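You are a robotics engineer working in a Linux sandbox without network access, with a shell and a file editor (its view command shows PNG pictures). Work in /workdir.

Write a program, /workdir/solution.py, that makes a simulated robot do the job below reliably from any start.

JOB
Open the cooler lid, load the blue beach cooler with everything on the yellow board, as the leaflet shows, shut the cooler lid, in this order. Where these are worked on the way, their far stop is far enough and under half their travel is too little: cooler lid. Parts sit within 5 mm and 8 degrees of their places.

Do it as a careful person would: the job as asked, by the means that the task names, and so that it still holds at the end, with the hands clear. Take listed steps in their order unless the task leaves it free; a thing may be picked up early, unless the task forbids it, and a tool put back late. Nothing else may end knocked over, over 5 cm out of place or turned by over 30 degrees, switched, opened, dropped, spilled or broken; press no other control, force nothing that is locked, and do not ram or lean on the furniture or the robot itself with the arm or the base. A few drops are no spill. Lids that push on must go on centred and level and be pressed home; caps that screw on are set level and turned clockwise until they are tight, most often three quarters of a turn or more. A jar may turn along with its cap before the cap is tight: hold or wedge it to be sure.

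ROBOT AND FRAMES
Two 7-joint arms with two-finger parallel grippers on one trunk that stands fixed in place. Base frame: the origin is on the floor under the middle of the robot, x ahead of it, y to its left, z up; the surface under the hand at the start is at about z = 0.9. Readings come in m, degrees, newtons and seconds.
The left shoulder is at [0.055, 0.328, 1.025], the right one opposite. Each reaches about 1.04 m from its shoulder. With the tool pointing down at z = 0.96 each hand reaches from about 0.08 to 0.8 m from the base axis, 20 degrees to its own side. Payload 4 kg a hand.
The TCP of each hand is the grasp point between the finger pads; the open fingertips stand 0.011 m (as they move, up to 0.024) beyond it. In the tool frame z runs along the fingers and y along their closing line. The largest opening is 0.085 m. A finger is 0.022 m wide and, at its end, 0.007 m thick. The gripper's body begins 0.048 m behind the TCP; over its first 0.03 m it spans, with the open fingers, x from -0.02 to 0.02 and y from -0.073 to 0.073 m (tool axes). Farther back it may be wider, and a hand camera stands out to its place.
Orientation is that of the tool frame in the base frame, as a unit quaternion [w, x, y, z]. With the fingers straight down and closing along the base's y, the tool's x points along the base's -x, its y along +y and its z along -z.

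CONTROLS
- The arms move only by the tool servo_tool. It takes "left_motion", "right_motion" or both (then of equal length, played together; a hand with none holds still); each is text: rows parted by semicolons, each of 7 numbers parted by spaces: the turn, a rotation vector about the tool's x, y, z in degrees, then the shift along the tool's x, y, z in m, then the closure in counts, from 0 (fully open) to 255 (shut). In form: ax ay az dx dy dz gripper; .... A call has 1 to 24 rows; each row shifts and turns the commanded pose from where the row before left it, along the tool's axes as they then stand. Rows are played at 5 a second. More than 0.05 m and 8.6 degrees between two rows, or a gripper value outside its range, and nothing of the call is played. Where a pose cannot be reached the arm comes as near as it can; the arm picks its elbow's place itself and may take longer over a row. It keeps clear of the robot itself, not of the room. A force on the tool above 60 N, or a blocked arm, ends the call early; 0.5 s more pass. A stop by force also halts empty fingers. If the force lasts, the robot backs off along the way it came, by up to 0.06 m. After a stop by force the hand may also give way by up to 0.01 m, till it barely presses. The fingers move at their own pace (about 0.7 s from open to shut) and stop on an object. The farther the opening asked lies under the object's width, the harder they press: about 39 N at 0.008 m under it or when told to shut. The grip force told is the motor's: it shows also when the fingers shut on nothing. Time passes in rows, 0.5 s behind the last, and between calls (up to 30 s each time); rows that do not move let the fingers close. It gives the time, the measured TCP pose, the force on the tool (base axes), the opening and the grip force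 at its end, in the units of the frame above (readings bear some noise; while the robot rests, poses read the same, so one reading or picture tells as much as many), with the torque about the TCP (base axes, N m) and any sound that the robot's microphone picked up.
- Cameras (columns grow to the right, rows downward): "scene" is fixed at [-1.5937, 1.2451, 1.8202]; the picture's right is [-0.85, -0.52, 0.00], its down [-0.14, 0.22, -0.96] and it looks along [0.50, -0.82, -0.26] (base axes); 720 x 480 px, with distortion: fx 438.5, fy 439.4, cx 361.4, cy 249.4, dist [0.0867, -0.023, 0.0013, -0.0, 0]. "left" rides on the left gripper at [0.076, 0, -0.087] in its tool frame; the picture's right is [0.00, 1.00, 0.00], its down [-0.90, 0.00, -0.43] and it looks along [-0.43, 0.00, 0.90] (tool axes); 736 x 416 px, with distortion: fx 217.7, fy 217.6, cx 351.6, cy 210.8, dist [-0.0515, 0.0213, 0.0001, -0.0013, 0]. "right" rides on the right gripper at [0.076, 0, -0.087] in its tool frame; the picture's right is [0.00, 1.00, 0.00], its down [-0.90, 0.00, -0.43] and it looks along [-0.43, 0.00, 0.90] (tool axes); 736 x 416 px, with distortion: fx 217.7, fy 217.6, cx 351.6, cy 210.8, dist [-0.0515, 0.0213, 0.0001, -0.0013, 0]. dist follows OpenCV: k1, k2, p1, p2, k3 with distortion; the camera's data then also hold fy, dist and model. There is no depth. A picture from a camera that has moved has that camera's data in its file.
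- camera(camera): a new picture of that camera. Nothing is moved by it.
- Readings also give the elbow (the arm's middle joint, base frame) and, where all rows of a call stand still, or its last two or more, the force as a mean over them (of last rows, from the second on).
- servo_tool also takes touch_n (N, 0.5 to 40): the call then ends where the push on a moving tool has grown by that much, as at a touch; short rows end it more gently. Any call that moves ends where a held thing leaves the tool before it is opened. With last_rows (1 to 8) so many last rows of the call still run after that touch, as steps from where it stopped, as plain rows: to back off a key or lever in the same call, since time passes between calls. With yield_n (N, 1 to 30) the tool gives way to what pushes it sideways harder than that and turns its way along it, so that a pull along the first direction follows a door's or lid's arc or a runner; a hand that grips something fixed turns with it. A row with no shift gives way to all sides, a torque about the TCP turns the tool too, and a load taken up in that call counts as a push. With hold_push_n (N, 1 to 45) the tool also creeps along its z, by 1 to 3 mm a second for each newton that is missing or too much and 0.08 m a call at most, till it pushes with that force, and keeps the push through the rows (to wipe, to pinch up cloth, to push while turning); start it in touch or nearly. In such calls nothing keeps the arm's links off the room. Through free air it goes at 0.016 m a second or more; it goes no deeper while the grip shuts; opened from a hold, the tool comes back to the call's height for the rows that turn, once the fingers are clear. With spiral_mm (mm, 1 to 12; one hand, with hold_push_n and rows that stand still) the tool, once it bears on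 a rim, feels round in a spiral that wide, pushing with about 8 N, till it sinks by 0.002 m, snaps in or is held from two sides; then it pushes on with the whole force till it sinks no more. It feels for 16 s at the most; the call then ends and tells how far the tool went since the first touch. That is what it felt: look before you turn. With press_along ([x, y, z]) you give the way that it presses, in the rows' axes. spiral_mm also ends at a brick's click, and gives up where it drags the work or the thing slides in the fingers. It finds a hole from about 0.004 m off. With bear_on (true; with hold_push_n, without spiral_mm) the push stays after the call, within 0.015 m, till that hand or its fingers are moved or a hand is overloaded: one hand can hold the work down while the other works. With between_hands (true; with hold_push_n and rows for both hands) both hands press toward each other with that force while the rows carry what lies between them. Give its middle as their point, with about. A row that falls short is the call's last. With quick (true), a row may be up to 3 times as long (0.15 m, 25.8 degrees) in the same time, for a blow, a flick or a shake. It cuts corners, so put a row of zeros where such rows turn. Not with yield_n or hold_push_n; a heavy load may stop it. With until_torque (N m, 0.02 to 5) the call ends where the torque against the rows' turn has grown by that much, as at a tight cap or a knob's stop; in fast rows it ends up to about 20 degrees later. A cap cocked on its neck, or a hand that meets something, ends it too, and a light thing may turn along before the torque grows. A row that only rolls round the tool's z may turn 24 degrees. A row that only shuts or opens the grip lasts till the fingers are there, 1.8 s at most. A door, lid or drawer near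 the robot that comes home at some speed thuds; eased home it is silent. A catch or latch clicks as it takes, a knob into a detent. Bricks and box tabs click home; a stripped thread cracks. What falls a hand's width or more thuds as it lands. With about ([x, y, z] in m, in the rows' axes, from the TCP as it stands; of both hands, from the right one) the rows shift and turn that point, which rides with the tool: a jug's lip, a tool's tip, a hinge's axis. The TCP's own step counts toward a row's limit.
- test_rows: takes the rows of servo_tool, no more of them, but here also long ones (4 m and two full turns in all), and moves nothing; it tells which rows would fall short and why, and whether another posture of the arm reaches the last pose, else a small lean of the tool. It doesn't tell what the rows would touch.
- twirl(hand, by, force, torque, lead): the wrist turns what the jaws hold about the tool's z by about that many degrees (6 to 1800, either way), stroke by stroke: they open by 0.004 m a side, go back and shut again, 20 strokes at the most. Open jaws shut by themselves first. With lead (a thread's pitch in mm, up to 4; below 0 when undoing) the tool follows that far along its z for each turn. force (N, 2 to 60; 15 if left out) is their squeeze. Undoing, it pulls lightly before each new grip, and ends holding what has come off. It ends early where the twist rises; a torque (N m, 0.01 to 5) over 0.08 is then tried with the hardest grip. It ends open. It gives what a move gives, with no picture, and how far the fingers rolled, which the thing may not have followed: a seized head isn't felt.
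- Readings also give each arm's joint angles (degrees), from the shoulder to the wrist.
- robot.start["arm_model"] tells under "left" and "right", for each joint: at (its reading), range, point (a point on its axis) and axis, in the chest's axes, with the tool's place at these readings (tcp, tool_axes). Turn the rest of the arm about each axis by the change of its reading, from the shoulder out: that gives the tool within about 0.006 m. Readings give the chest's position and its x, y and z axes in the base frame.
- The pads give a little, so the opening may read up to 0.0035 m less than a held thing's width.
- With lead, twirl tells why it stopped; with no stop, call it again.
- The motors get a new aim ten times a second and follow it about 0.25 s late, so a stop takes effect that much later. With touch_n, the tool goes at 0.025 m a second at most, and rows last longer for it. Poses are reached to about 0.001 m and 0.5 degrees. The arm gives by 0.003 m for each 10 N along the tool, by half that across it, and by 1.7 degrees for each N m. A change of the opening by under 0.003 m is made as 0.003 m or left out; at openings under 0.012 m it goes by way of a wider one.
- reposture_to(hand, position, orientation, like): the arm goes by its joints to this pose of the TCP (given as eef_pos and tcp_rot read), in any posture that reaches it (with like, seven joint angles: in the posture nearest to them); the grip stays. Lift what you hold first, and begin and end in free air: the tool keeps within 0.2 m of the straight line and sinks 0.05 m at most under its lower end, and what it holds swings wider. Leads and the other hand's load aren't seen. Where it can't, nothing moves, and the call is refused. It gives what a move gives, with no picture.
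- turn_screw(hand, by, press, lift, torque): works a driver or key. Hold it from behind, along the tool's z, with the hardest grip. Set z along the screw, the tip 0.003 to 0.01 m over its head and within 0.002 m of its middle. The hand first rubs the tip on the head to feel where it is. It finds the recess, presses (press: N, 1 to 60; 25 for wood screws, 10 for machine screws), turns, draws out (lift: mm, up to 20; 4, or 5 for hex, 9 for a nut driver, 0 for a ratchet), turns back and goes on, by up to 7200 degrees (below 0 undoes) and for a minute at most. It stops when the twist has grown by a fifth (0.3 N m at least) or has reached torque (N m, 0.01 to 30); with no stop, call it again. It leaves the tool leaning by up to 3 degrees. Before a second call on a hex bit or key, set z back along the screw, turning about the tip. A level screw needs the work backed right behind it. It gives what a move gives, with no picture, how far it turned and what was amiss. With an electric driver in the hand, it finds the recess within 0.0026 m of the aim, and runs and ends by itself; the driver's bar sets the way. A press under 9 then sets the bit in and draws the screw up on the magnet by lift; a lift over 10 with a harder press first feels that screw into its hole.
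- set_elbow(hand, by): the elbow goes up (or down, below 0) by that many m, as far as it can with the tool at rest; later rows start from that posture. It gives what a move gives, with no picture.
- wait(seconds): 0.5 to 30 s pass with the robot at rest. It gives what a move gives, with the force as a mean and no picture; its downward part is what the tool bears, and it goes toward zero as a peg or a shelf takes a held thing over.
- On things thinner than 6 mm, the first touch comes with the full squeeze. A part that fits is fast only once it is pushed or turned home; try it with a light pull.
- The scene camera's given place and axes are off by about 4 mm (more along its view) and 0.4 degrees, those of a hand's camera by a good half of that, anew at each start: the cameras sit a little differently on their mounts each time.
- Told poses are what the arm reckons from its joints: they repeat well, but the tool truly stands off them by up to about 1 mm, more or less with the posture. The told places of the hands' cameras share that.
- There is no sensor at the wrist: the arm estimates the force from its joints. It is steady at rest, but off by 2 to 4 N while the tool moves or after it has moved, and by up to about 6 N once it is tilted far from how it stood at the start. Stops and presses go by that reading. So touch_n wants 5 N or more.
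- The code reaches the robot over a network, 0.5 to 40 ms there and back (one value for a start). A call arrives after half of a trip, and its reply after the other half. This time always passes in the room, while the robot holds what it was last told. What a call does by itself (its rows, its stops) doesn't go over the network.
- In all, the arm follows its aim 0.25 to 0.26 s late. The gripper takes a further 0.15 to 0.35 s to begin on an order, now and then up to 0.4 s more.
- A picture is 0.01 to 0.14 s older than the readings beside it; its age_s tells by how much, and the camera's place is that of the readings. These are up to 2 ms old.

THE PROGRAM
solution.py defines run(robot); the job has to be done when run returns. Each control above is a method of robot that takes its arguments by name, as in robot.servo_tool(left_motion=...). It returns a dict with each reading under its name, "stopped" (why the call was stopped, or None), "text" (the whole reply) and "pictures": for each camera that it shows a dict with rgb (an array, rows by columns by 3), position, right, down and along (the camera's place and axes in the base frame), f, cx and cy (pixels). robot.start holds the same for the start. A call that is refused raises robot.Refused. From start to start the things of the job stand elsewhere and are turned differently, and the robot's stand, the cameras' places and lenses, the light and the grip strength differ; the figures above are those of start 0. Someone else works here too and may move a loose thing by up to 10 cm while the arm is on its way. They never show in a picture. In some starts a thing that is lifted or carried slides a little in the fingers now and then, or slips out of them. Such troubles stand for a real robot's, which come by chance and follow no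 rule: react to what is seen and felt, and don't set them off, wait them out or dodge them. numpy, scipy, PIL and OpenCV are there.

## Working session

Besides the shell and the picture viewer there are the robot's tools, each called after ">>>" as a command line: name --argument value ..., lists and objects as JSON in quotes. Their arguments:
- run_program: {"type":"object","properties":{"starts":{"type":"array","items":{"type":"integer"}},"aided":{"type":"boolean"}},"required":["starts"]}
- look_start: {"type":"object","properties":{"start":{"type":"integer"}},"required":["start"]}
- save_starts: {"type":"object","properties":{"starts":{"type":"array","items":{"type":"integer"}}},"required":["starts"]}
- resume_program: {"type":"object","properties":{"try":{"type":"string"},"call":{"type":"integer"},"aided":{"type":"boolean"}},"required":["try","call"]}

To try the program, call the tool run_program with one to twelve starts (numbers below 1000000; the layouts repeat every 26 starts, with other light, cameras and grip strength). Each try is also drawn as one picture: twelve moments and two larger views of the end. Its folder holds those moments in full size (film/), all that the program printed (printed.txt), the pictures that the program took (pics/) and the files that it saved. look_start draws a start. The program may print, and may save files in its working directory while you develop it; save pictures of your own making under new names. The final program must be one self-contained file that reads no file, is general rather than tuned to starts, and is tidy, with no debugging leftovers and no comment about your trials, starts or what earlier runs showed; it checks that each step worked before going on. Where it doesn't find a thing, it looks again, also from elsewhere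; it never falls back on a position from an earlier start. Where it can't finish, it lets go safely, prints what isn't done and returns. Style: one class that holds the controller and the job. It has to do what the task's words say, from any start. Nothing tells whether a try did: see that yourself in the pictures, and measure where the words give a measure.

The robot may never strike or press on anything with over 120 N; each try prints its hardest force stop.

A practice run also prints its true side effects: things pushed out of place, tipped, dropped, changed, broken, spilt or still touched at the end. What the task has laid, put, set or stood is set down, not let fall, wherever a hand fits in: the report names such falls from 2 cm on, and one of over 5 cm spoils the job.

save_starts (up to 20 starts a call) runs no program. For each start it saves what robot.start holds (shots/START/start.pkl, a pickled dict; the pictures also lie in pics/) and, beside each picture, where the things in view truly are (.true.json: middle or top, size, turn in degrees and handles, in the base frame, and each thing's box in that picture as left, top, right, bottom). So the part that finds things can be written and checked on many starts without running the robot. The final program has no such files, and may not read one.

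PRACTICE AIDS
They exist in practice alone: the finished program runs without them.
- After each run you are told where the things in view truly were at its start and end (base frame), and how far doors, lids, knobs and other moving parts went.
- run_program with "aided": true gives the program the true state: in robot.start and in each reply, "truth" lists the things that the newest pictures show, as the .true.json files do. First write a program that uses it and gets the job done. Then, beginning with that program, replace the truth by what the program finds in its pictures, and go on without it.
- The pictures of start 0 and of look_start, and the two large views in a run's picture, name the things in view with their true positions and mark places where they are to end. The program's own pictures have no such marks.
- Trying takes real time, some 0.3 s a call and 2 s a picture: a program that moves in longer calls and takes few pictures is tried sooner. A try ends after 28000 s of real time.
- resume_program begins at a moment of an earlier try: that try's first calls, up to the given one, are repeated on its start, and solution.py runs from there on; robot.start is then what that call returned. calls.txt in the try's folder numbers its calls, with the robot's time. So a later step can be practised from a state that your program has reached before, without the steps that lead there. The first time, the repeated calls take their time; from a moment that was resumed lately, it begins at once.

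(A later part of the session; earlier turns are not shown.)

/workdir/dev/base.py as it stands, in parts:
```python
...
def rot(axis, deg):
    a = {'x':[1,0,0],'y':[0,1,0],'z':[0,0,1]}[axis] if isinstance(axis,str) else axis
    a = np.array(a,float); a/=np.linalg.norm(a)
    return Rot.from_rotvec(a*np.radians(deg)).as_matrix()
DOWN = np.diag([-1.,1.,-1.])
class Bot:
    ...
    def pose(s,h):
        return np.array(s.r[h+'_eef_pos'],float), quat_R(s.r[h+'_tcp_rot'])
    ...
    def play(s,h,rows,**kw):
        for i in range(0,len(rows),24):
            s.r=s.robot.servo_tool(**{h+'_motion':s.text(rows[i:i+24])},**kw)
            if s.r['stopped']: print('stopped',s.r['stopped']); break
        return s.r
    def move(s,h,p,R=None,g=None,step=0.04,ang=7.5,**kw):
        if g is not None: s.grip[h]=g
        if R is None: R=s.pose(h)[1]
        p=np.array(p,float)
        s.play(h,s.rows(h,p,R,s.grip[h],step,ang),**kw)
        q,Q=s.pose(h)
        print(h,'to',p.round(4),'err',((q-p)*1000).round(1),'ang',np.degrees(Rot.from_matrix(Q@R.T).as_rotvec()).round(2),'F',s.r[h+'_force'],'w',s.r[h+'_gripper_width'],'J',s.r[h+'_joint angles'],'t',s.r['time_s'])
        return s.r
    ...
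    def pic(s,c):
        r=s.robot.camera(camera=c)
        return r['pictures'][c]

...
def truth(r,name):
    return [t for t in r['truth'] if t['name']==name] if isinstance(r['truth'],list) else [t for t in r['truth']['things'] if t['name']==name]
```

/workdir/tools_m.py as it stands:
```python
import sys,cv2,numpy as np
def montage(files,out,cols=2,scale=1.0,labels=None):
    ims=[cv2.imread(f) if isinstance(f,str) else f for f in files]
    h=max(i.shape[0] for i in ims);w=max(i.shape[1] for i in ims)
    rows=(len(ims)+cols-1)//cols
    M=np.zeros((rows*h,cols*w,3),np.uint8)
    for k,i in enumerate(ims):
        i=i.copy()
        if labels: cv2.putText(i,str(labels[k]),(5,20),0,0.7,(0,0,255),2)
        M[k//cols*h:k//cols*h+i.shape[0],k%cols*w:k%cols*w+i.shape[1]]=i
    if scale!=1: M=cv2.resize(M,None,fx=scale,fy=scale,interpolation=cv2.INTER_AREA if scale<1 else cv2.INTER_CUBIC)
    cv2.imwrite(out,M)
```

View /workdir/v/m.png

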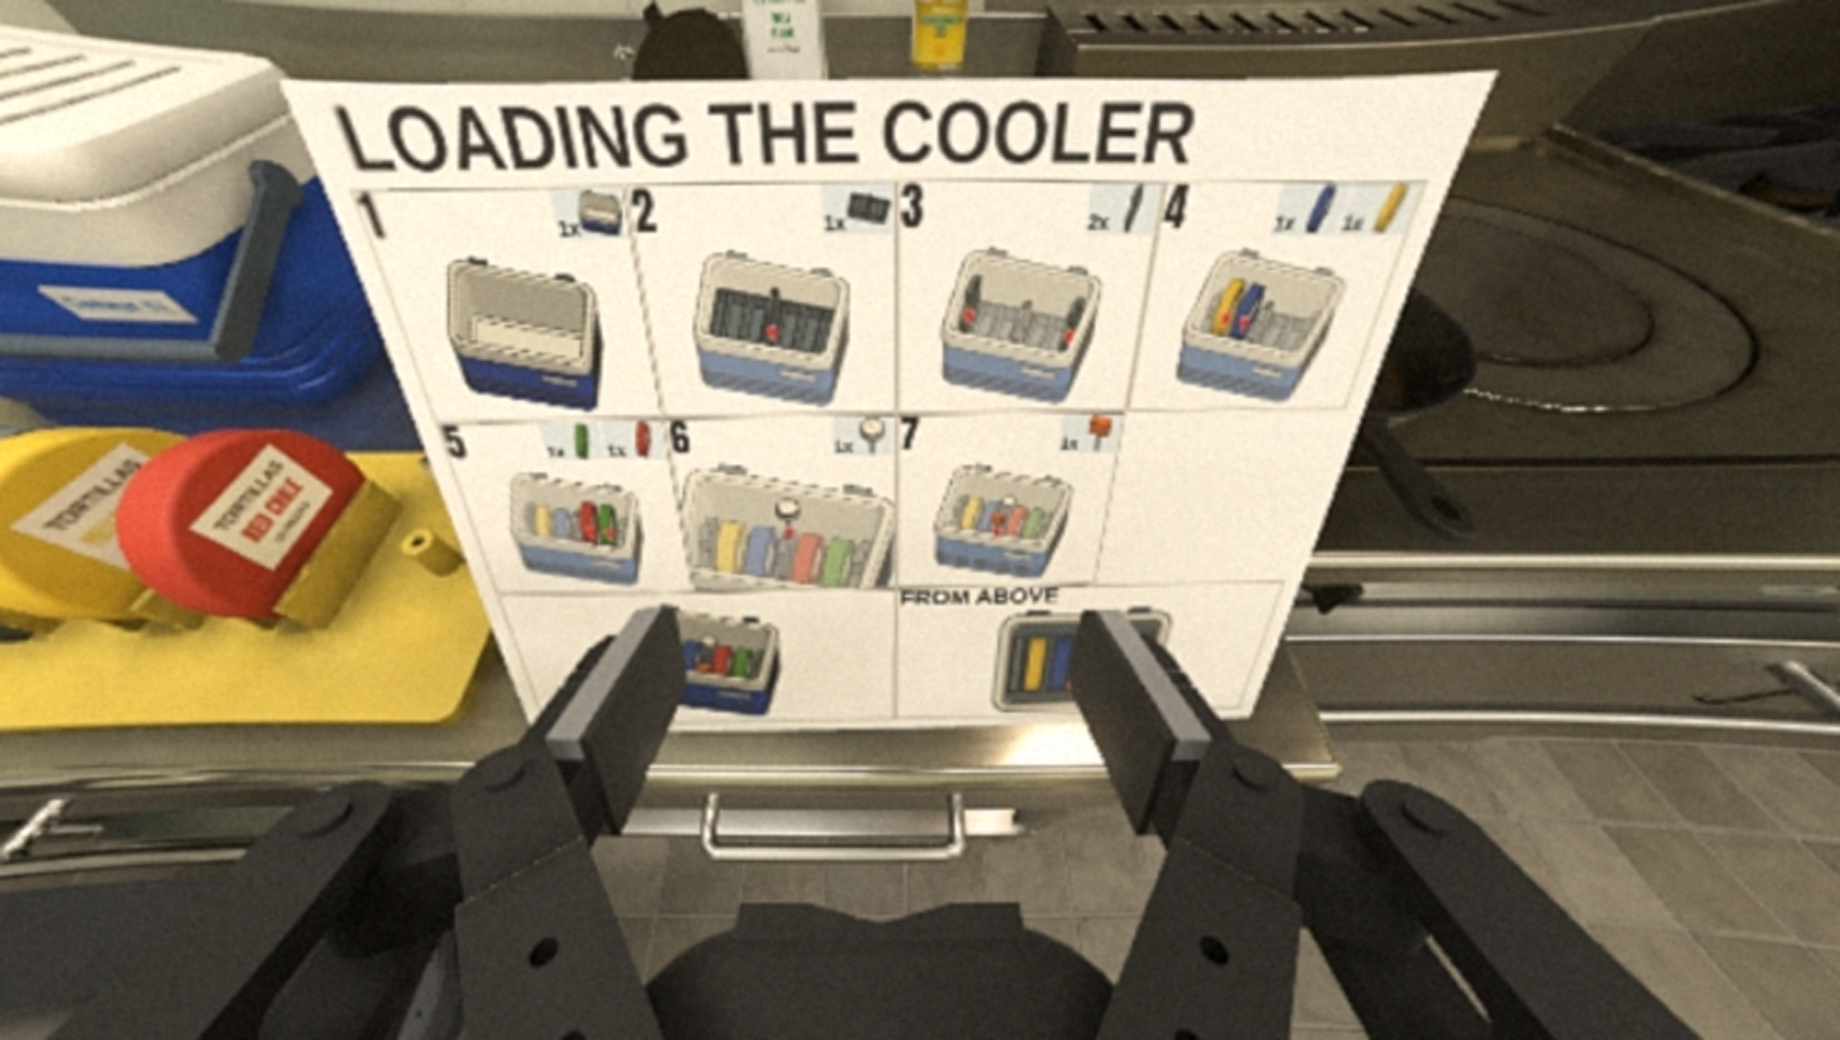

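View /workdir/v/m2.png

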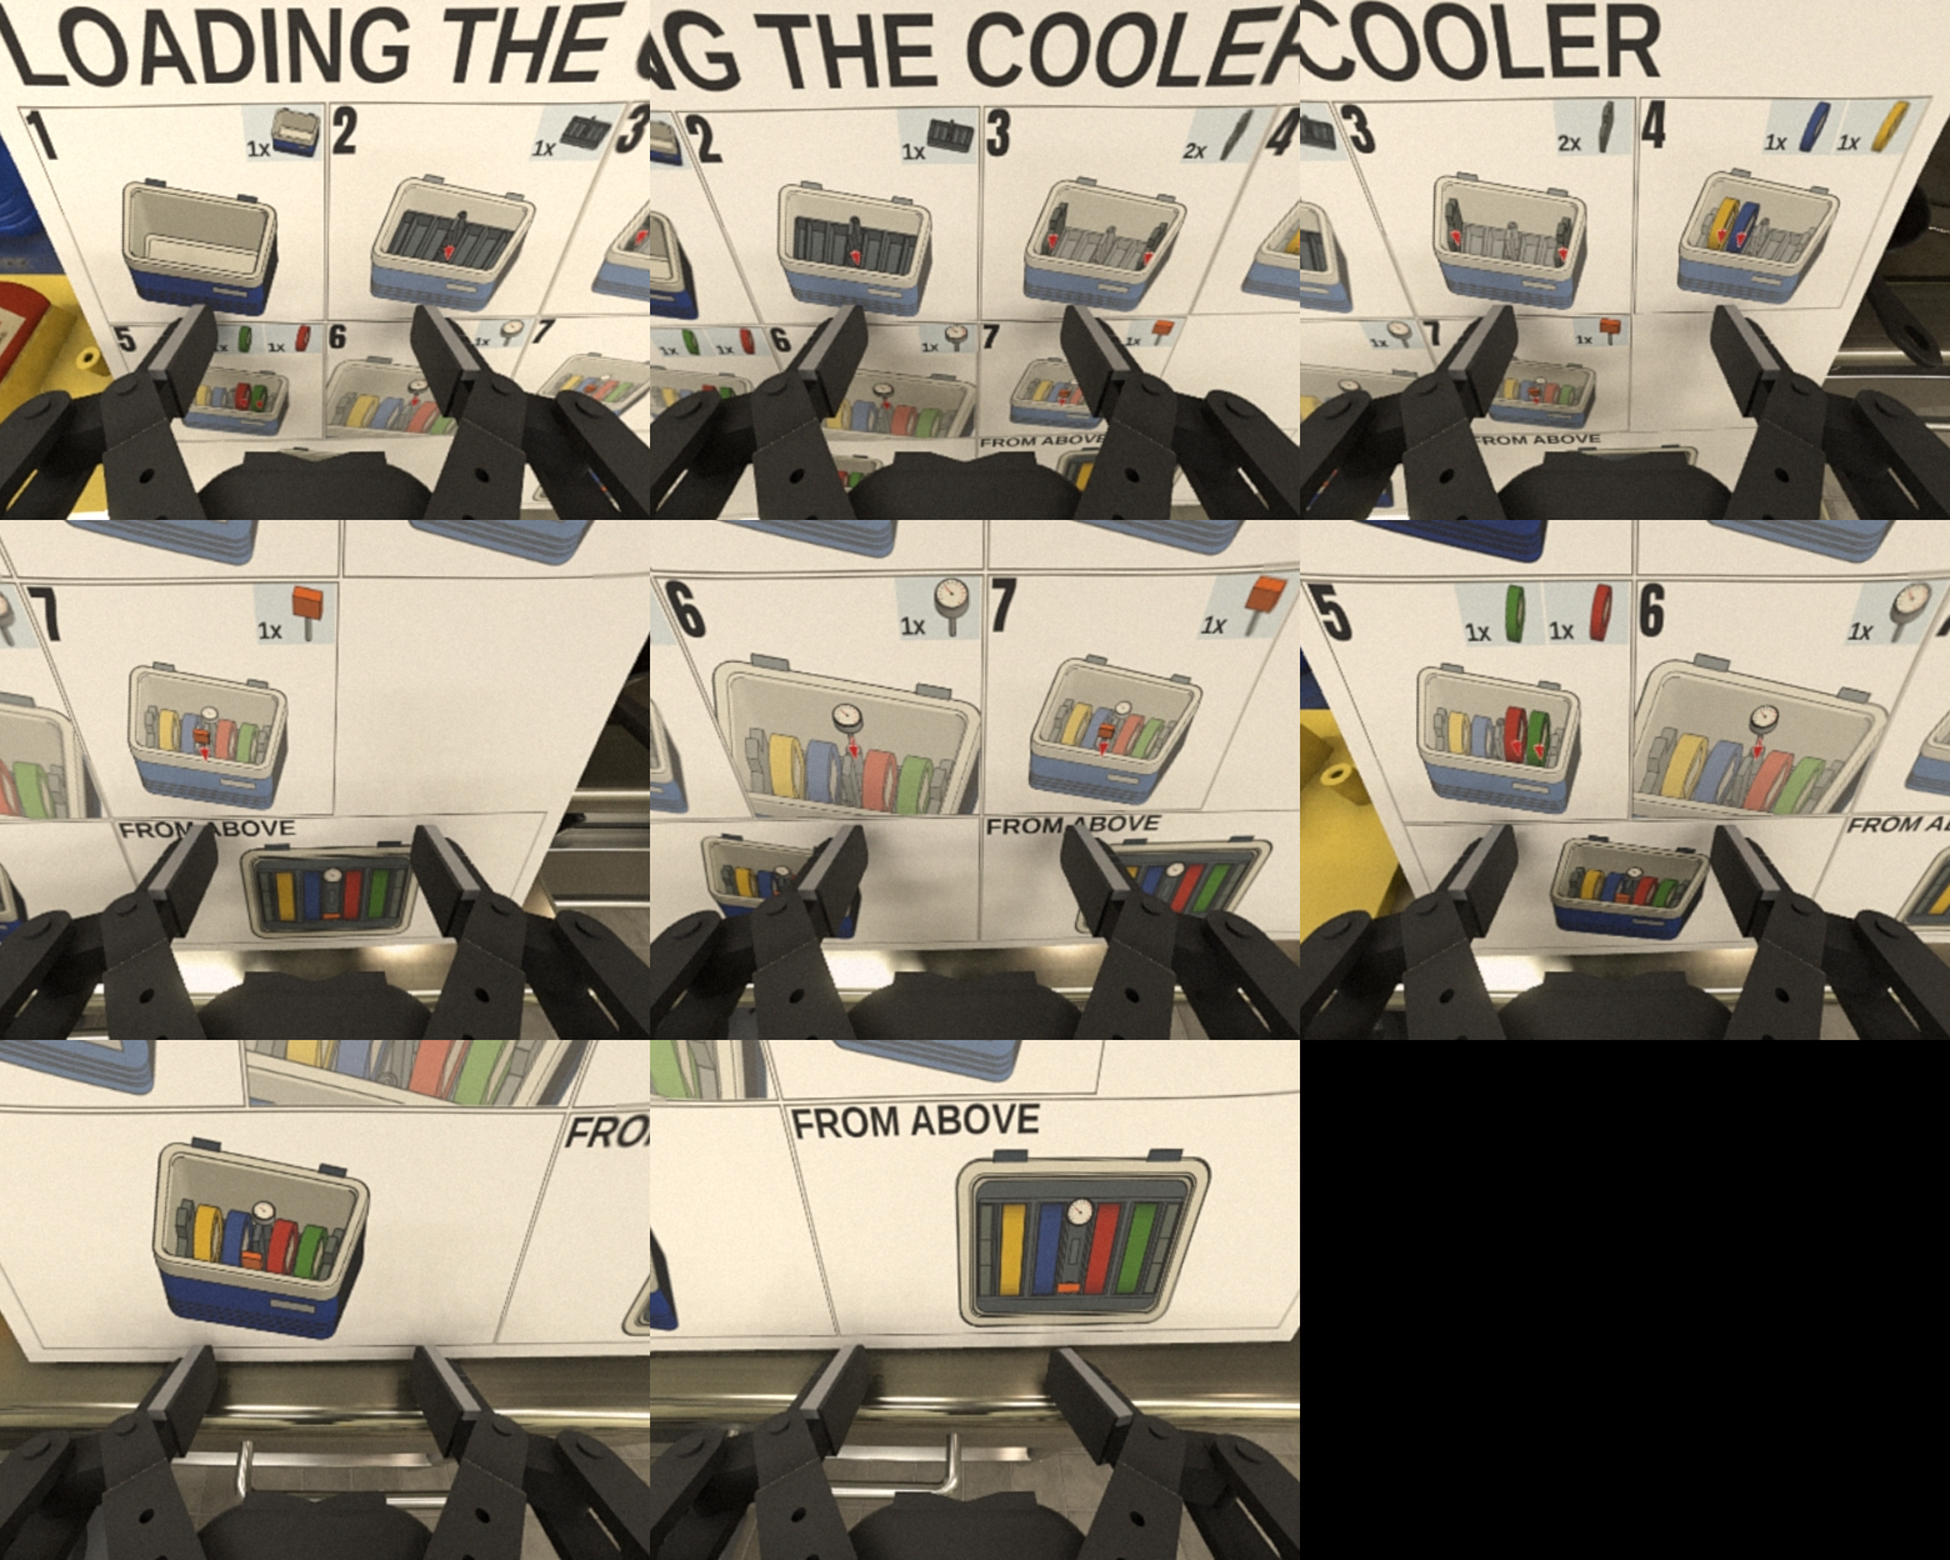

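```bash
cd /workdir && cat >> dev/base.py <<'E'
FWD=np.diag([1.,-1.,-1.])
CAM=np.array([0.076,0,-0.087])
def ori(yaw=0,pitch=0,roll=0,spin=0):
    return rot('z',yaw)@rot('x',roll)@rot('y',-pitch)@FWD@rot('z',spin)
def view(b,h,target,dist,R,tilt=12):
    d=R@np.array([-np.sin(np.radians(tilt)),0,np.cos(np.radians(tilt))])
    b.move(h,np.array(target)-dist*d-R@CAM,R)
    return b.pic(h)
def flip(b,h):
    p,R=b.pose(h)
    b.play(h,[[0,0,22.5,0,0,0,0]]*8)
E
cat > dev/e1.py <<'E'
def run(robot):
    b=Bot(robot)
    h='right'
    c=np.array(truth(robot.start,'beach cooler')[0]['centre'])
    I=np.array(truth(robot.start,'cooler insert')[0]['centre'])
    b.move(h,[0.36,-0.335,1.16],DOWN)
    flip(b,h)
    print(b.r['text'])
    I[2]=0.98
    view(b,h,I,0.24,ori(0,12))
    view(b,h,I,0.2,ori(0,30))
    view(b,h,I,0.22,ori(0,55))
    view(b,h,I,0.24,ori(45,40))
    view(b,h,I,0.25,ori(90,45))
    view(b,h,I,0.22,ori(90,12))
    view(b,h,I,0.24,ori(0,12))
    view(b,h,I+[0,-0.18,0],0.2,ori(0,12))
    view(b,h,I+[0,-0.18,0],0.2,ori(-45,25))
    view(b,h,I+[0,-0.18,0],0.2,ori(0,55))
    view(b,h,I+[0.08,-0.39,-0.05],0.25,ori(0,12))
    view(b,h,c+[-0.11,0,0.08],0.25,ori(0,70))
    view(b,h,c+[-0.11,0,0.08],0.2,ori(0,40))
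    view(b,h,c+[-0.0,0,0.08],0.28,ori(0,40))
E
cat dev/base.py dev/e1.py > solution.py
```

```text
(no output)
```

>>> run_program --starts '[1]' --aided true

```text
start 1: the program ran to its end; ended at 32 s after 30 calls; force stops 0; side effects: none; picture: runs/006_start1/film.png
truly, at the start (base frame, m): cooler lid middle [0.603, -0.205, 1.078], turned to -0.0 degrees (shut 0.0, open 108.0); cooler insert middle [0.337, -0.118, 0.973], turned -90.0 degrees; warming stone middle [0.337, 0.062, 0.965], turned -90.0 degrees; warming stone middle [0.336, -0.298, 0.965], turned -90.0 degrees; yellow tortilla pack middle [0.336, -0.373, 0.965], turned -90.0 degrees; blue tortilla pack middle [0.338, 0.217, 0.965], turned -90.0 degrees; red tortilla pack middle [0.336, -0.453, 0.965], turned -90.0 degrees; green tortilla pack middle [0.338, 0.137, 0.965], turned -90.0 degrees; dial thermometer middle [0.426, -0.515, 0.928], turned -116.0 degrees; table marker middle [0.368, 0.264, 0.918], turned 95.0 degrees; cooler handle middle [0.507, -0.205, 1.0], turned to 112.0 degrees (shut 112.0, open 0.0); dial middle [0.54, 0.34, 0.948], turned to 0.0 degrees (shut 0.0, open 355.0); kitchen timer middle [0.54, 0.34, 0.917], turned -100.0 degrees; beach cooler middle [0.605, -0.205, 0.982], turned -90.0 degrees; yellow parts board middle [0.337, -0.118, 0.922], turned -90.0 degrees; press lever middle [0.659, -0.459, 0.939], turned to 183.0 degrees (shut 0.0, open 183.0)
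truly, at the end (base frame, m): cooler lid middle [0.603, -0.205, 1.078], turned to -0.0 degrees (shut 0.0, open 108.0); cooler insert middle [0.337, -0.118, 0.973], turned -90.0 degrees; warming stone middle [0.337, 0.062, 0.965], turned -90.0 degrees; warming stone middle [0.336, -0.298, 0.965], turned -90.0 degrees; yellow tortilla pack middle [0.336, -0.373, 0.965], turned -90.0 degrees; blue tortilla pack middle [0.338, 0.217, 0.965], turned -90.0 degrees; red tortilla pack middle [0.336, -0.453, 0.965], turned -90.0 degrees; green tortilla pack middle [0.338, 0.137, 0.965], turned -90.0 degrees; dial thermometer middle [0.426, -0.515, 0.928], turned -116.0 degrees; table marker middle [0.368, 0.264, 0.918], turned 95.0 degrees; cooler handle middle [0.507, -0.205, 1.0], turned to 112.0 degrees (shut 112.0, open 0.0); dial middle [0.54, 0.34, 0.948], turned to 0.0 degrees (shut 0.0, open 355.0); beach cooler middle [0.605, -0.205, 0.982], turned -90.0 degrees; kitchen timer middle [0.54, 0.34, 0.917], turned -100.0 degrees; yellow parts board middle [0.337, -0.118, 0.922], turned -90.0 degrees; tortilla middle [0.565, 0.1, 0.906], its own corners [[0.618, 0.055, 0.906], [0.61, 0.153, 0.906], [0.511, 0.145, 0.906], [0.52, 0.046, 0.906]], 100% lying open
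truly, parts that move: cooler lid turns from 0 (shut) to 108 (open) degrees: -0 at the start, -0 to -0 on the way, -0 at the end; cooler handle turns from 112 (shut) to 0 (open) degrees: 112 at the start, 112 to 112 on the way, 112 at the end; dial turns from 0 (shut) to 355 (open) degrees: 0 at the start, 0 to 0 on the way, 0 at the end; press lever turns from 0 (shut) to 183 (open) degrees: 183 at the start, 183 to 183 on the way, 183 at the end; middle drawer slides from 0 (shut) to 380 (open) mm: 0 at the start, 0 to 0 on the way, 0 at the end
59, -0.339, 1.4449]
right joints allow a turn about the tool's z of: [170.0, -170.0]
chest position: [0.0, 0.0001, 1.0248]
chest axes: [[1.0, 0.0, 0.0], [0.0, 1.0, 0.0001], [0.0, -0.0001, 1.0]]
head pan, tilt: [-12.7, 43.3]
right to [ 0.2807 -0.118   1.1191] err [-1.7  0.6 -0.3] ang [-0.16 -0.05  0.44] F [-0.3, -1.8, 0.0] w 0.0851 J [30.2, -6.8, -20.0, 100.1, 7.0, 78.8, -50.6] t 6.3
right to [ 0.2529 -0.118   1.0569] err [-0.1 -0.5  0.3] ang [ 0.2  -0.02 -0.3 ] F [2.1, -1.5, 1.1] w 0.0851 J [31.2, -13.3, -37.1, 120.8, 22.9, 60.2, -78.5] t 7.5
right to [ 0.2146 -0.118   1.0287] err [0.5 0.  0.2] ang [-0.36 -0.13 -0.06] F [1.1, 0.7, 3.0] w 0.0851 J [1.5, -30.4, -83.9, 133.7, 33.0, 50.0, -107.2] t 8.8
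right to [ 0.2557 -0.1993  1.0764] err [ 0.1 -0.3 -0.9] ang [0.49 0.39 0.44] F [0.3, -2.1, 2.5] w 0.0851 J [80.8, -48.4, 16.1, 136.2, 30.3, 54.8, -30.1] t 11.0
right to [ 0.337  -0.2464  1.0744] err [ 0.8 -0.  -0. ] ang [0.   0.22 0.09] F [-0.2, 0.8, 3.9] w 0.0851 J [113.8, -77.9, 44.3, 115.1, 36.5, 81.4, 21.2] t 12.7
right to [ 0.337  -0.1743  1.0991] err [0.1 0.2 0.7] ang [-0.15 -0.12 -0.42] F [0.4, -2.0, -0.4] w 0.0851 J [133.7, -44.6, 57.3, 101.9, 34.7, 91.4, 13.2] t 14.2
right to [ 0.2807 -0.118   1.1191] err [-1.   0.3 -0.5] ang [ 0.   -0.52  0.  ] F [2.1, -0.8, 0.7] w 0.0851 J [107.2, -12.0, 42.3, 102.1, 19.5, 81.9, -67.1] t 17.2
right to [ 0.2807 -0.298   1.0791] err [ 0.1 -1.2 -0.5] ang [ 0.43 -0.05  0.28] F [0.7, -0.8, -1.3] w 0.0851 J [96.5, -39.2, 34.9, 118.7, 32.1, 89.5, -65.6] t 18.7
right to [ 0.2825 -0.2435  1.0639] err [-0.2 -0.2 -0.7] ang [-0.57  0.47 -0.1 ] F [2.2, -0.1, 0.7] w 0.0851 J [82.9, -12.1, 23.3, 118.5, 28.9, 81.8, -111.9] t 20.6
right to [ 0.2283 -0.298   1.0141] err [16.7 17.2 15.3] ang [  3.77   8.54 -13.72] F [1.4, 1.0, -0.1] w 0.0851 J [74.6, -25.4, -18.3, 145.0, 38.8, 74.7, -121.4] t 22.8
right to [ 0.3607 -0.508   1.0791] err [1.  1.1 0.1] ang [-0.04  0.18  0.34] F [2.1, -0.8, 0.5] w 0.0851 J [96.6, -63.1, 44.5, 104.2, 55.2, 111.6, -40.3] t 25.1
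right to [ 0.3387 -0.205   1.0933] err [  5.5 -56.3  -1.1] ang [-0.22 11.33 -0.29] F [0.1, 2.0, -0.1] w 0.0851 J [-0.9, -39.9, -23.1, 145.0, 21.9, 18.7, -42.2] t 29.9
right to [ 0.3988 -0.205   1.1231] err [-0.   0.5 -0.3] ang [-0.28 -0.13 -0.23] F [-0.2, -0.2, -0.4] w 0.0851 J [2.7, -18.4, -25.8, 118.3, 16.2, 44.0, -38.2] t 31.0
right to [ 0.4713 -0.205   1.1937] err [ 0.  -0.4  0.8] ang [0.32 0.23 0.12] F [2.1, 1.5, 0.5] w 0.0851 J [2.7, -9.6, -21.3, 100.2, 14.9, 52.7, -30.1] t 32.2
```

```bash
cd /workdir && python3 -c "
from tools_m import *
import glob
fs=sorted(glob.glob('runs/006_start1/pics/*right.png'))[1:];print(fs)
montage([cv2.imread(f)[:330,110:600] for f in fs[:6]],'v/m.png',2,1.9,[f[-13:-10] for f in fs[:6]])
montage([cv2.imread(f)[:300,110:600] for f in fs[7:]],'v/m2.png',3,1.25,[f[-13:-10] for f in fs[7:]])
"
```

```text
['runs/006_start1/pics/005_right.png', 'runs/006_start1/pics/007_right.png', 'runs/006_start1/pics/009_right.png', 'runs/006_start1/pics/011_right.png', 'runs/006_start1/pics/014_right.png', 'runs/006_start1/pics/016_right.png', 'runs/006_start1/pics/018_right.png', 'runs/006_start1/pics/021_right.png', 'runs/006_start1/pics/023_right.png', 'runs/006_start1/pics/025_right.png', 'runs/006_start1/pics/028_right.png', 'runs/006_start1/pics/030_right.png', 'runs/006_start1/pics/033_right.png', 'runs/006_start1/pics/035_right.png']
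```

View /workdir/v/m.png

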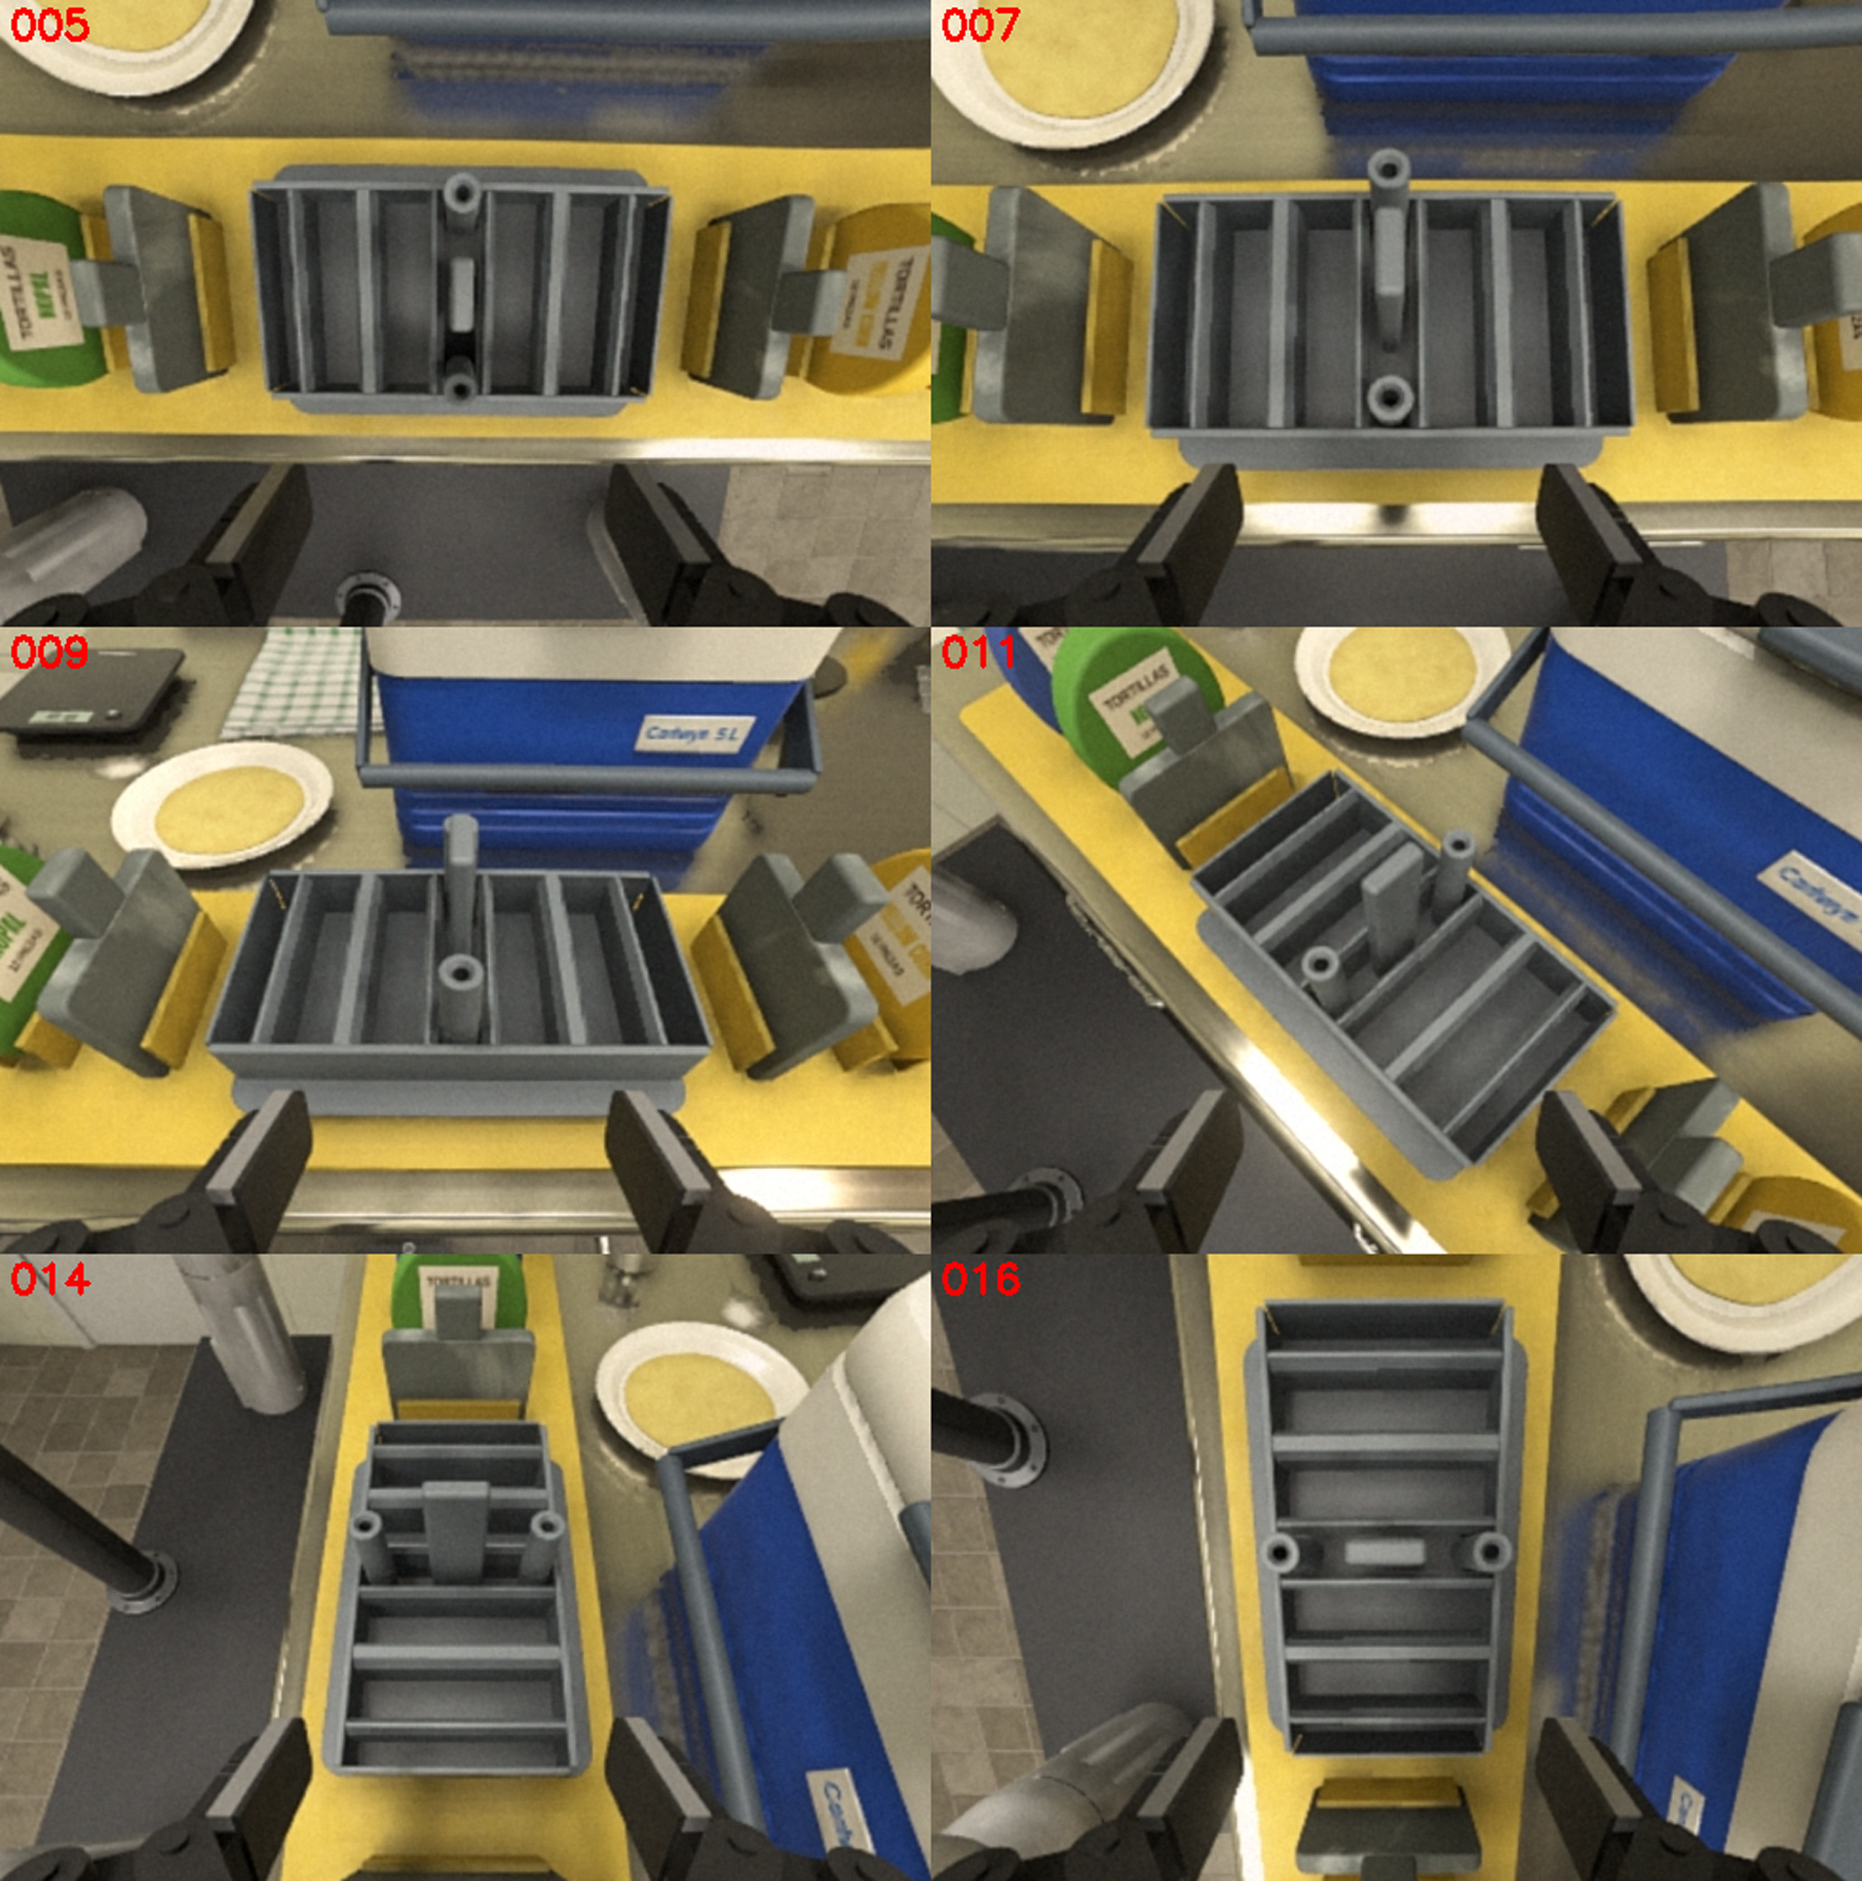

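View /workdir/v/m2.png

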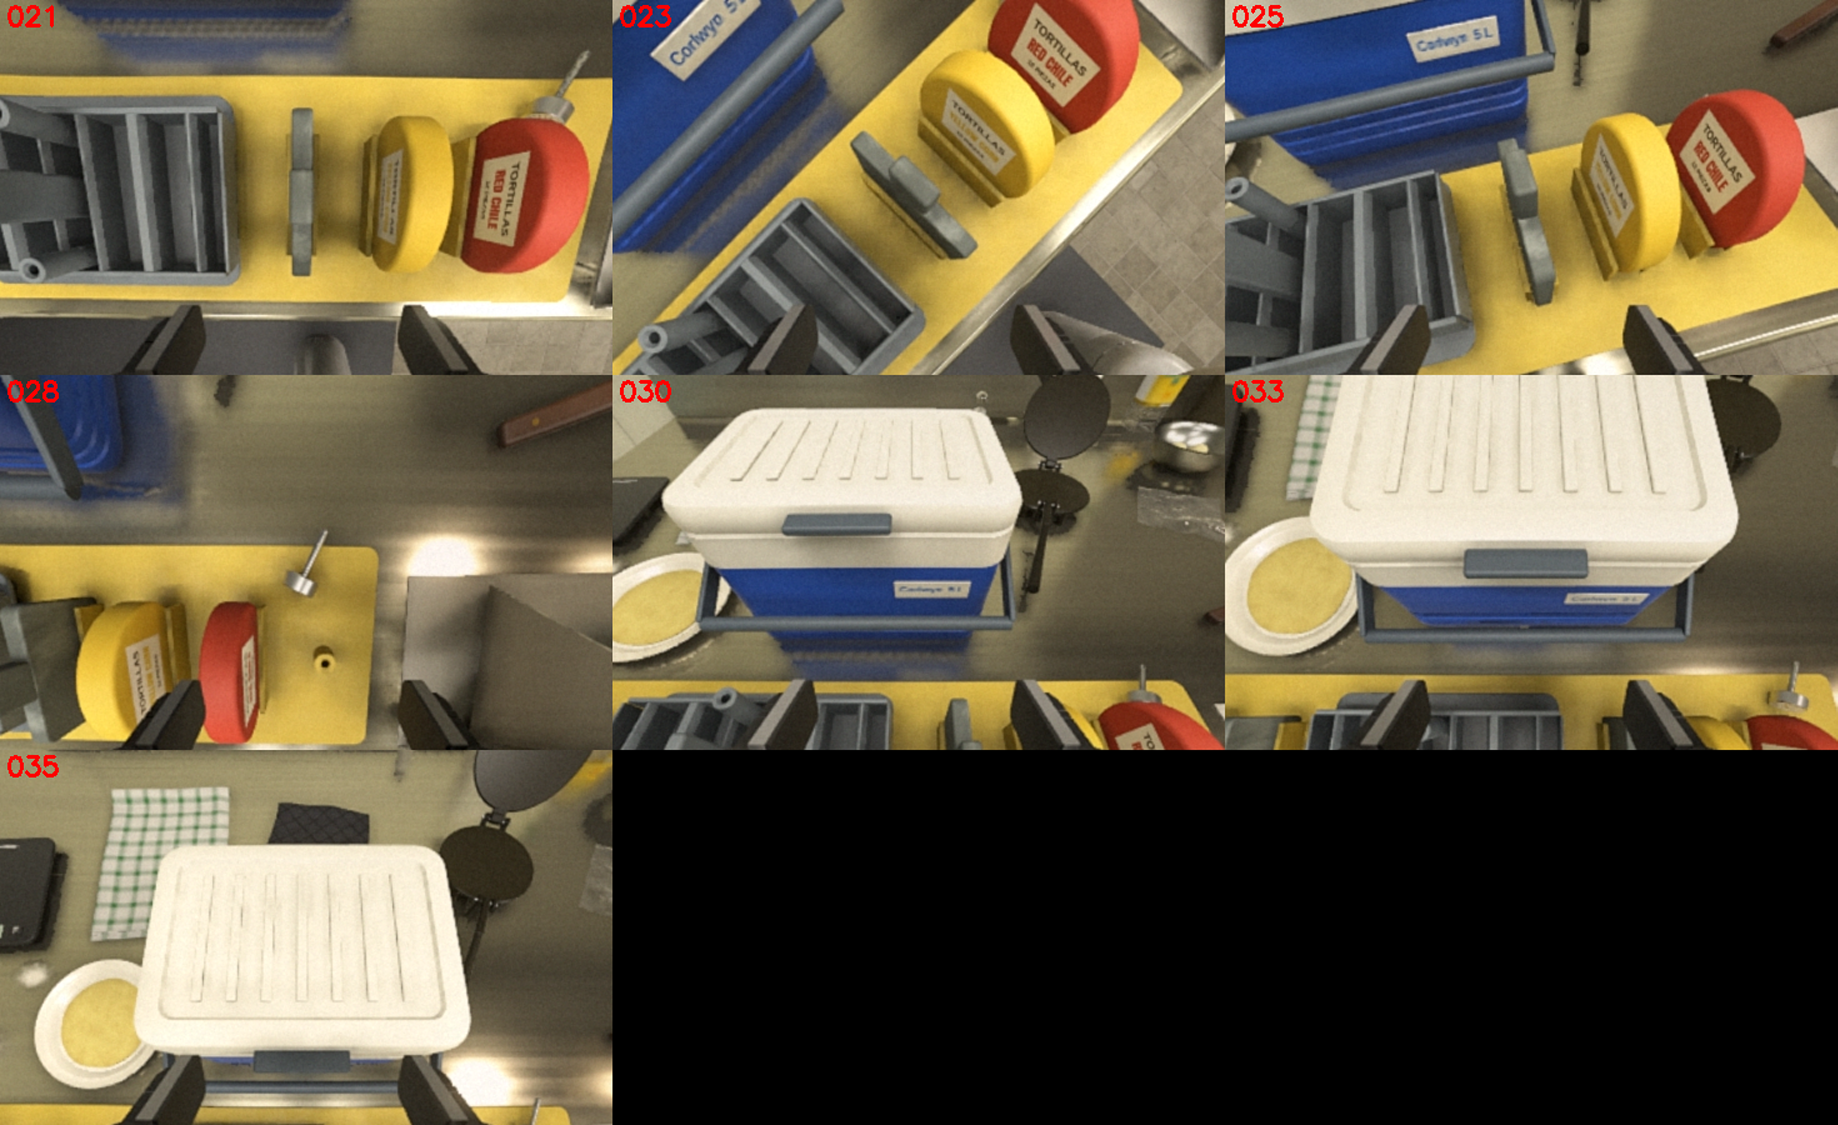

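```bash
cd /workdir && cat > dev/vis.py <<'E'
import json,cv2,numpy as np,glob
from scipy.spatial.transform import Rotation as Rot
from scipy.optimize import least_squares
np.set_printoptions(precision=4,suppress=True,linewidth=160)
def load(f):
    d=json.load(open(f[:-4]+'.json')); d['rgb']=cv2.imread(f)[:,:,::-1].copy()
    for k in('position','right','down','along','dist'): d[k]=np.array(d[k],float)
    return d
class Cam:
    def __init__(s,p):
        s.rgb=p['rgb'];s.t=np.array(p['position'],float)
        s.R=Rot.from_matrix(np.array([p['right'],p['down'],p['along']]).T).as_matrix()
        s.K=np.array([[p['f'],0,p['cx']],[0,p['fy'],p['cy']],[0,0,1.]]);s.d=np.array(p['dist'],float)
    def proj(s,X):
        Y=(np.asarray(X,float)-s.t)@s.R
        x=Y[...,0]/Y[...,2];y=Y[...,1]/Y[...,2];r=x*x+y*y;k1,k2,p1,p2,k3=s.d
        f=1+r*(k1+r*(k2+r*k3))
        return np.stack([s.K[0,0]*(x*f+2*p1*x*y+p2*(r+2*x*x))+s.K[0,2],s.K[1,1]*(y*f+p1*(r+2*y*y)+2*p2*x*y)+s.K[1,2]],-1)
    def ray(s,uv):
        n=cv2.undistortPointsIter(np.array(uv,float).reshape(-1,1,2),s.K,s.d,None,None,(3,30,1e-9)).reshape(-1,2)
        d=np.c_[n,np.ones(len(n))]@s.R.T
        return d/np.linalg.norm(d,axis=1)[:,None]
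    def onz(s,uv,z):
        d=s.ray(uv);return s.t+d*((z-s.t[2])/d[:,2])[:,None]
def tri(obs):
    A=np.zeros((3,3));b=np.zeros(3)
    for c,uv in obs:
        d=c.ray(uv)[0];M=np.eye(3)-np.outer(d,d);A+=M;b+=M@c.t
    X=np.linalg.solve(A,b)
    return X,np.array([np.linalg.norm(c.proj(X)-uv) for c,uv in obs])
def ortho(c,o,u,v,ru,rv,res=0.0004):
    U,V=np.meshgrid(np.arange(ru[0],ru[1],res),np.arange(rv[0],rv[1],res))
    P=np.array(o)+U[...,None]*np.array(u)+V[...,None]*np.array(v)
    uv=c.proj(P).astype(np.float32)
    return cv2.remap(c.rgb,uv[...,0],uv[...,1],cv2.INTER_CUBIC)
def grid(im,ru,rv,res=0.0004,step=0.01):
    im=im.copy()
    for a in np.arange(np.ceil(ru[0]/step)*step,ru[1],step):
        x=int(round((a-ru[0])/res));cv2.line(im,(x,0),(x,8),(255,0,0),1)
        if round(a/step)%2==0: cv2.putText(im,f'{a*1000:.0f}',(x-10,20),0,0.35,(255,0,0),1)
        for b in np.arange(np.ceil(rv[0]/step)*step,rv[1],step):
            y=int(round((b-rv[0])/res)); im[max(y-1,0):y+1,max(x-1,0):x+1]=(255,0,0)
    for a in np.arange(np.ceil(rv[0]/step)*step,rv[1],step):
        y=int(round((a-rv[0])/res));cv2.line(im,(0,y),(8,y),(255,0,0),1)
        if round(a/step)%2==0: cv2.putText(im,f'{a*1000:.0f}',(10,y+4),0,0.35,(255,0,0),1)
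    return im
def save(f,im): cv2.imwrite(f,np.ascontiguousarray(im[:,:,::-1]))
E
cat > dev/m1.py <<'E'
exec(open('dev/vis.py').read())
org={5:(0,0),7:(931,0),9:(0,627),11:(931,627),14:(0,1254),16:(931,1254)}
C={k:Cam(load(f'runs/006_start1/pics/{k:03d}_right.png')) for k in org}
pts={'far':{5:(462,192),7:(1389,168),11:(1458,845),14:(546,1525),16:(1492,1551)},
'near':{5:(459,388),7:(1390,399),9:(460,973),11:(1321,964),14:(366,1525),16:(1280,1553)},
'++':{5:(251,187),7:(1159,197),9:(268,872),11:(1334,772),14:(546,1421),16:(1511,1303)},
'+-':{5:(671,193),7:(1620,197),9:(654,873),11:(1617,1004),16:(1490,1755)},
'-+':{5:(268,390),7:(1146,432),9:(207,1047),11:(1190,880),14:(372,1424),16:(1257,1304)},
'--':{5:(653,393),7:(1634,430),9:(712,1047),11:(1465,1168),16:(1285,1755)},
'post':{5:(461,294),7:(1390,250),9:(461,840),11:(1393,870),14:(457,1488),16:(1385,1553)}}
for n,o in pts.items():
    X,e=tri([(C[k],(np.array(uv)-org[k]+0.5)/1.9-0.5+[110,0]) for k,uv in o.items()])
    print(n,X-[0.337,-0.118,0.912],e.round(1))
E
python3 dev/m1.py
```

```text
far [0.0468 0.0003 0.0973] [2.1 1.6 0.8 1.6 2.1]
near [-0.0489  0.0005  0.0958] [2.4 1.2 1.6 0.2 1.1 2.2]
++ [0.0612 0.1205 0.0553] [0.8 0.9 1.1 1.9 1.8 2.2]
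+- [ 0.06   -0.1202  0.0573] [0.8 0.9 2.  1.7 0.7]
-+ [-0.0619  0.1215  0.0542] [3.8 0.9 1.2 0.4 1.9 3.5]
-- [-0.0625 -0.12    0.0571] [5.1 1.2 1.4 3.6 2.9]
post [-0.0008  0.0001  0.1227] [2.2 1.8 2.  0.7 1.6 2.3]
```

```bash
cd /workdir && cat >> dev/vis.py <<'E'
import copy
def shifted(c,m):
    d=copy.copy(c); d.t=c.t+c.R@m[:3]; d.R=c.R@Rot.from_rotvec(m[3:]).as_matrix(); return d
def sift_ba(cams,verbose=True):
    S=cv2.SIFT_create(contrastThreshold=0.02,enable_precise_upscale=True)
    F=[]
    for c in cams:
        m=np.full(c.rgb.shape[:2],255,np.uint8);m[235:]=0
        k,d=S.detectAndCompute(cv2.cvtColor(c.rgb,cv2.COLOR_RGB2GRAY),m);F.append((np.array([p.pt for p in k]),d))
    bf=cv2.BFMatcher();pairs=[]
    for i in range(len(cams)):
        for j in range(i):
            if np.linalg.norm(cams[i].t-cams[j].t)<0.03: continue
            ms=[a for a,b in bf.knnMatch(F[i][1],F[j][1],k=2) if a.distance<0.7*b.distance]
            if not ms: continue
            a=cams[i].ray(F[i][0][[m.queryIdx for m in ms]])@cams[i].R;b=cams[j].ray(F[j][0][[m.trainIdx for m in ms]])@cams[j].R
            pairs.append((i,j,a,b))
    def res(m):
        cs=[shifted(c,m) for c in cams];out=[]
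        for i,j,a,b in pairs:
            A=a@cs[i].R.T;B=b@cs[j].R.T;t=cs[i].t-cs[j].t
            e=np.cross(A,B)@t
            out.append(218*e/np.sqrt((np.cross(t,A)**2).sum(1)+(np.cross(t,B)**2).sum(1)))
        return np.r_[np.concatenate(out),m[:3]/0.003*0.3,m[3:]/0.005*0.3]
    m=np.zeros(6)
    for sc in(2,1,0.4): m=least_squares(res,m,loss='cauchy',f_scale=sc,x_scale=0.003).x
    r=res(m);r0=res(m*0)
    if verbose: print('mount mm',m[:3]*1000,'deg',np.degrees(m[3:]),'n',len(r),(abs(r)<1).sum(),'med',np.median(abs(r[abs(r)<5])),np.median(abs(r0[abs(r)<5])))
    return m
E
cat >> dev/m1.py <<'E'
cams=[Cam(load(f)) for f in sorted(glob.glob('runs/006_start1/pics/*right.png'))]
m=sift_ba(cams)
sift_ba(cams[::2]);sift_ba(cams[1::2])
C={k:shifted(c,m) for k,c in C.items()}
for n,o in pts.items():
    X,e=tri([(C[k],(np.array(uv)-org[k]+0.5)/1.9-0.5+[110,0]) for k,uv in o.items()])
    print(n,X-[0.337,-0.118,0.912],e.round(1))
np.save('dev/m006.npy',m)
E
python3 dev/m1.py; python3 -c "import cv2,scipy,numpy;print(cv2.__version__,scipy.__version__,numpy.__version__)"
```

```text
far [0.0468 0.0003 0.0973] [2.1 1.6 0.8 1.6 2.1]
near [-0.0489  0.0005  0.0958] [2.4 1.2 1.6 0.2 1.1 2.2]
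++ [0.0612 0.1205 0.0553] [0.8 0.9 1.1 1.9 1.8 2.2]
+- [ 0.06   -0.1202  0.0573] [0.8 0.9 2.  1.7 0.7]
-+ [-0.0619  0.1215  0.0542] [3.8 0.9 1.2 0.4 1.9 3.5]
-- [-0.0625 -0.12    0.0571] [5.1 1.2 1.4 3.6 2.9]
post [-0.0008  0.0001  0.1227] [2.2 1.8 2.  0.7 1.6 2.3]
mount mm [-3.7772  2.7223  3.4654] deg [0.3627 0.5834 0.3291] n 2022 366 med 0.5386977612768574 0.8041402574967003
mount mm [  1.2822 -17.0612  12.0909] deg [-3.6126  0.1404 -1.6297] n 531 55 med 1.2941546335428284 1.0566094673471333
mount mm [-14.1211   2.3009 -19.0513] deg [-0.7932  2.6575 -0.1021] n 354 29 med 1.20647589605419 1.2163885607011602
far [0.0455 0.0004 0.0938] [1.7 1.5 0.4 1.4 1.2]
near [-0.0503  0.0012  0.0928] [2.  0.8 0.4 0.2 0.6 2.3]
++ [0.0604 0.1198 0.0532] [1.2 0.6 1.  1.8 2.2 0.9]
+- [ 0.0579 -0.1199  0.0558] [0.9 0.5 1.2 1.4 1.3]
-+ [-0.0622  0.1206  0.0527] [3.4 1.4 0.6 0.7 1.3 3.1]
-- [-0.0642 -0.1189  0.0549] [4.6 0.5 0.3 4.1 2.2]
post [-0.0025  0.0006  0.1195] [2.1 1.7 0.5 0.8 0.5 3.1]
4.12.0 1.16.1 2.3.5
```

```bash
cd /workdir && cat > dev/m2.py <<'E'
exec(open('dev/vis.py').read())
ims=[]
for k in (5,7,16,18):
    c=Cam(load(f'runs/006_start1/pics/{k:03d}_right.png'))
    ru,rv=(-0.14,0.14),(-0.09,0.09)
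    ims.append(grid(ortho(c,[0.337,-0.118,0.967],[0,-1,0],[-1,0,0],ru,rv,0.0003),ru,rv,0.0003))
save('v/m.png',np.vstack([np.hstack(ims[:2]),np.hstack(ims[2:])]))
E
python3 dev/m2.py
```

```text
(no output)
```

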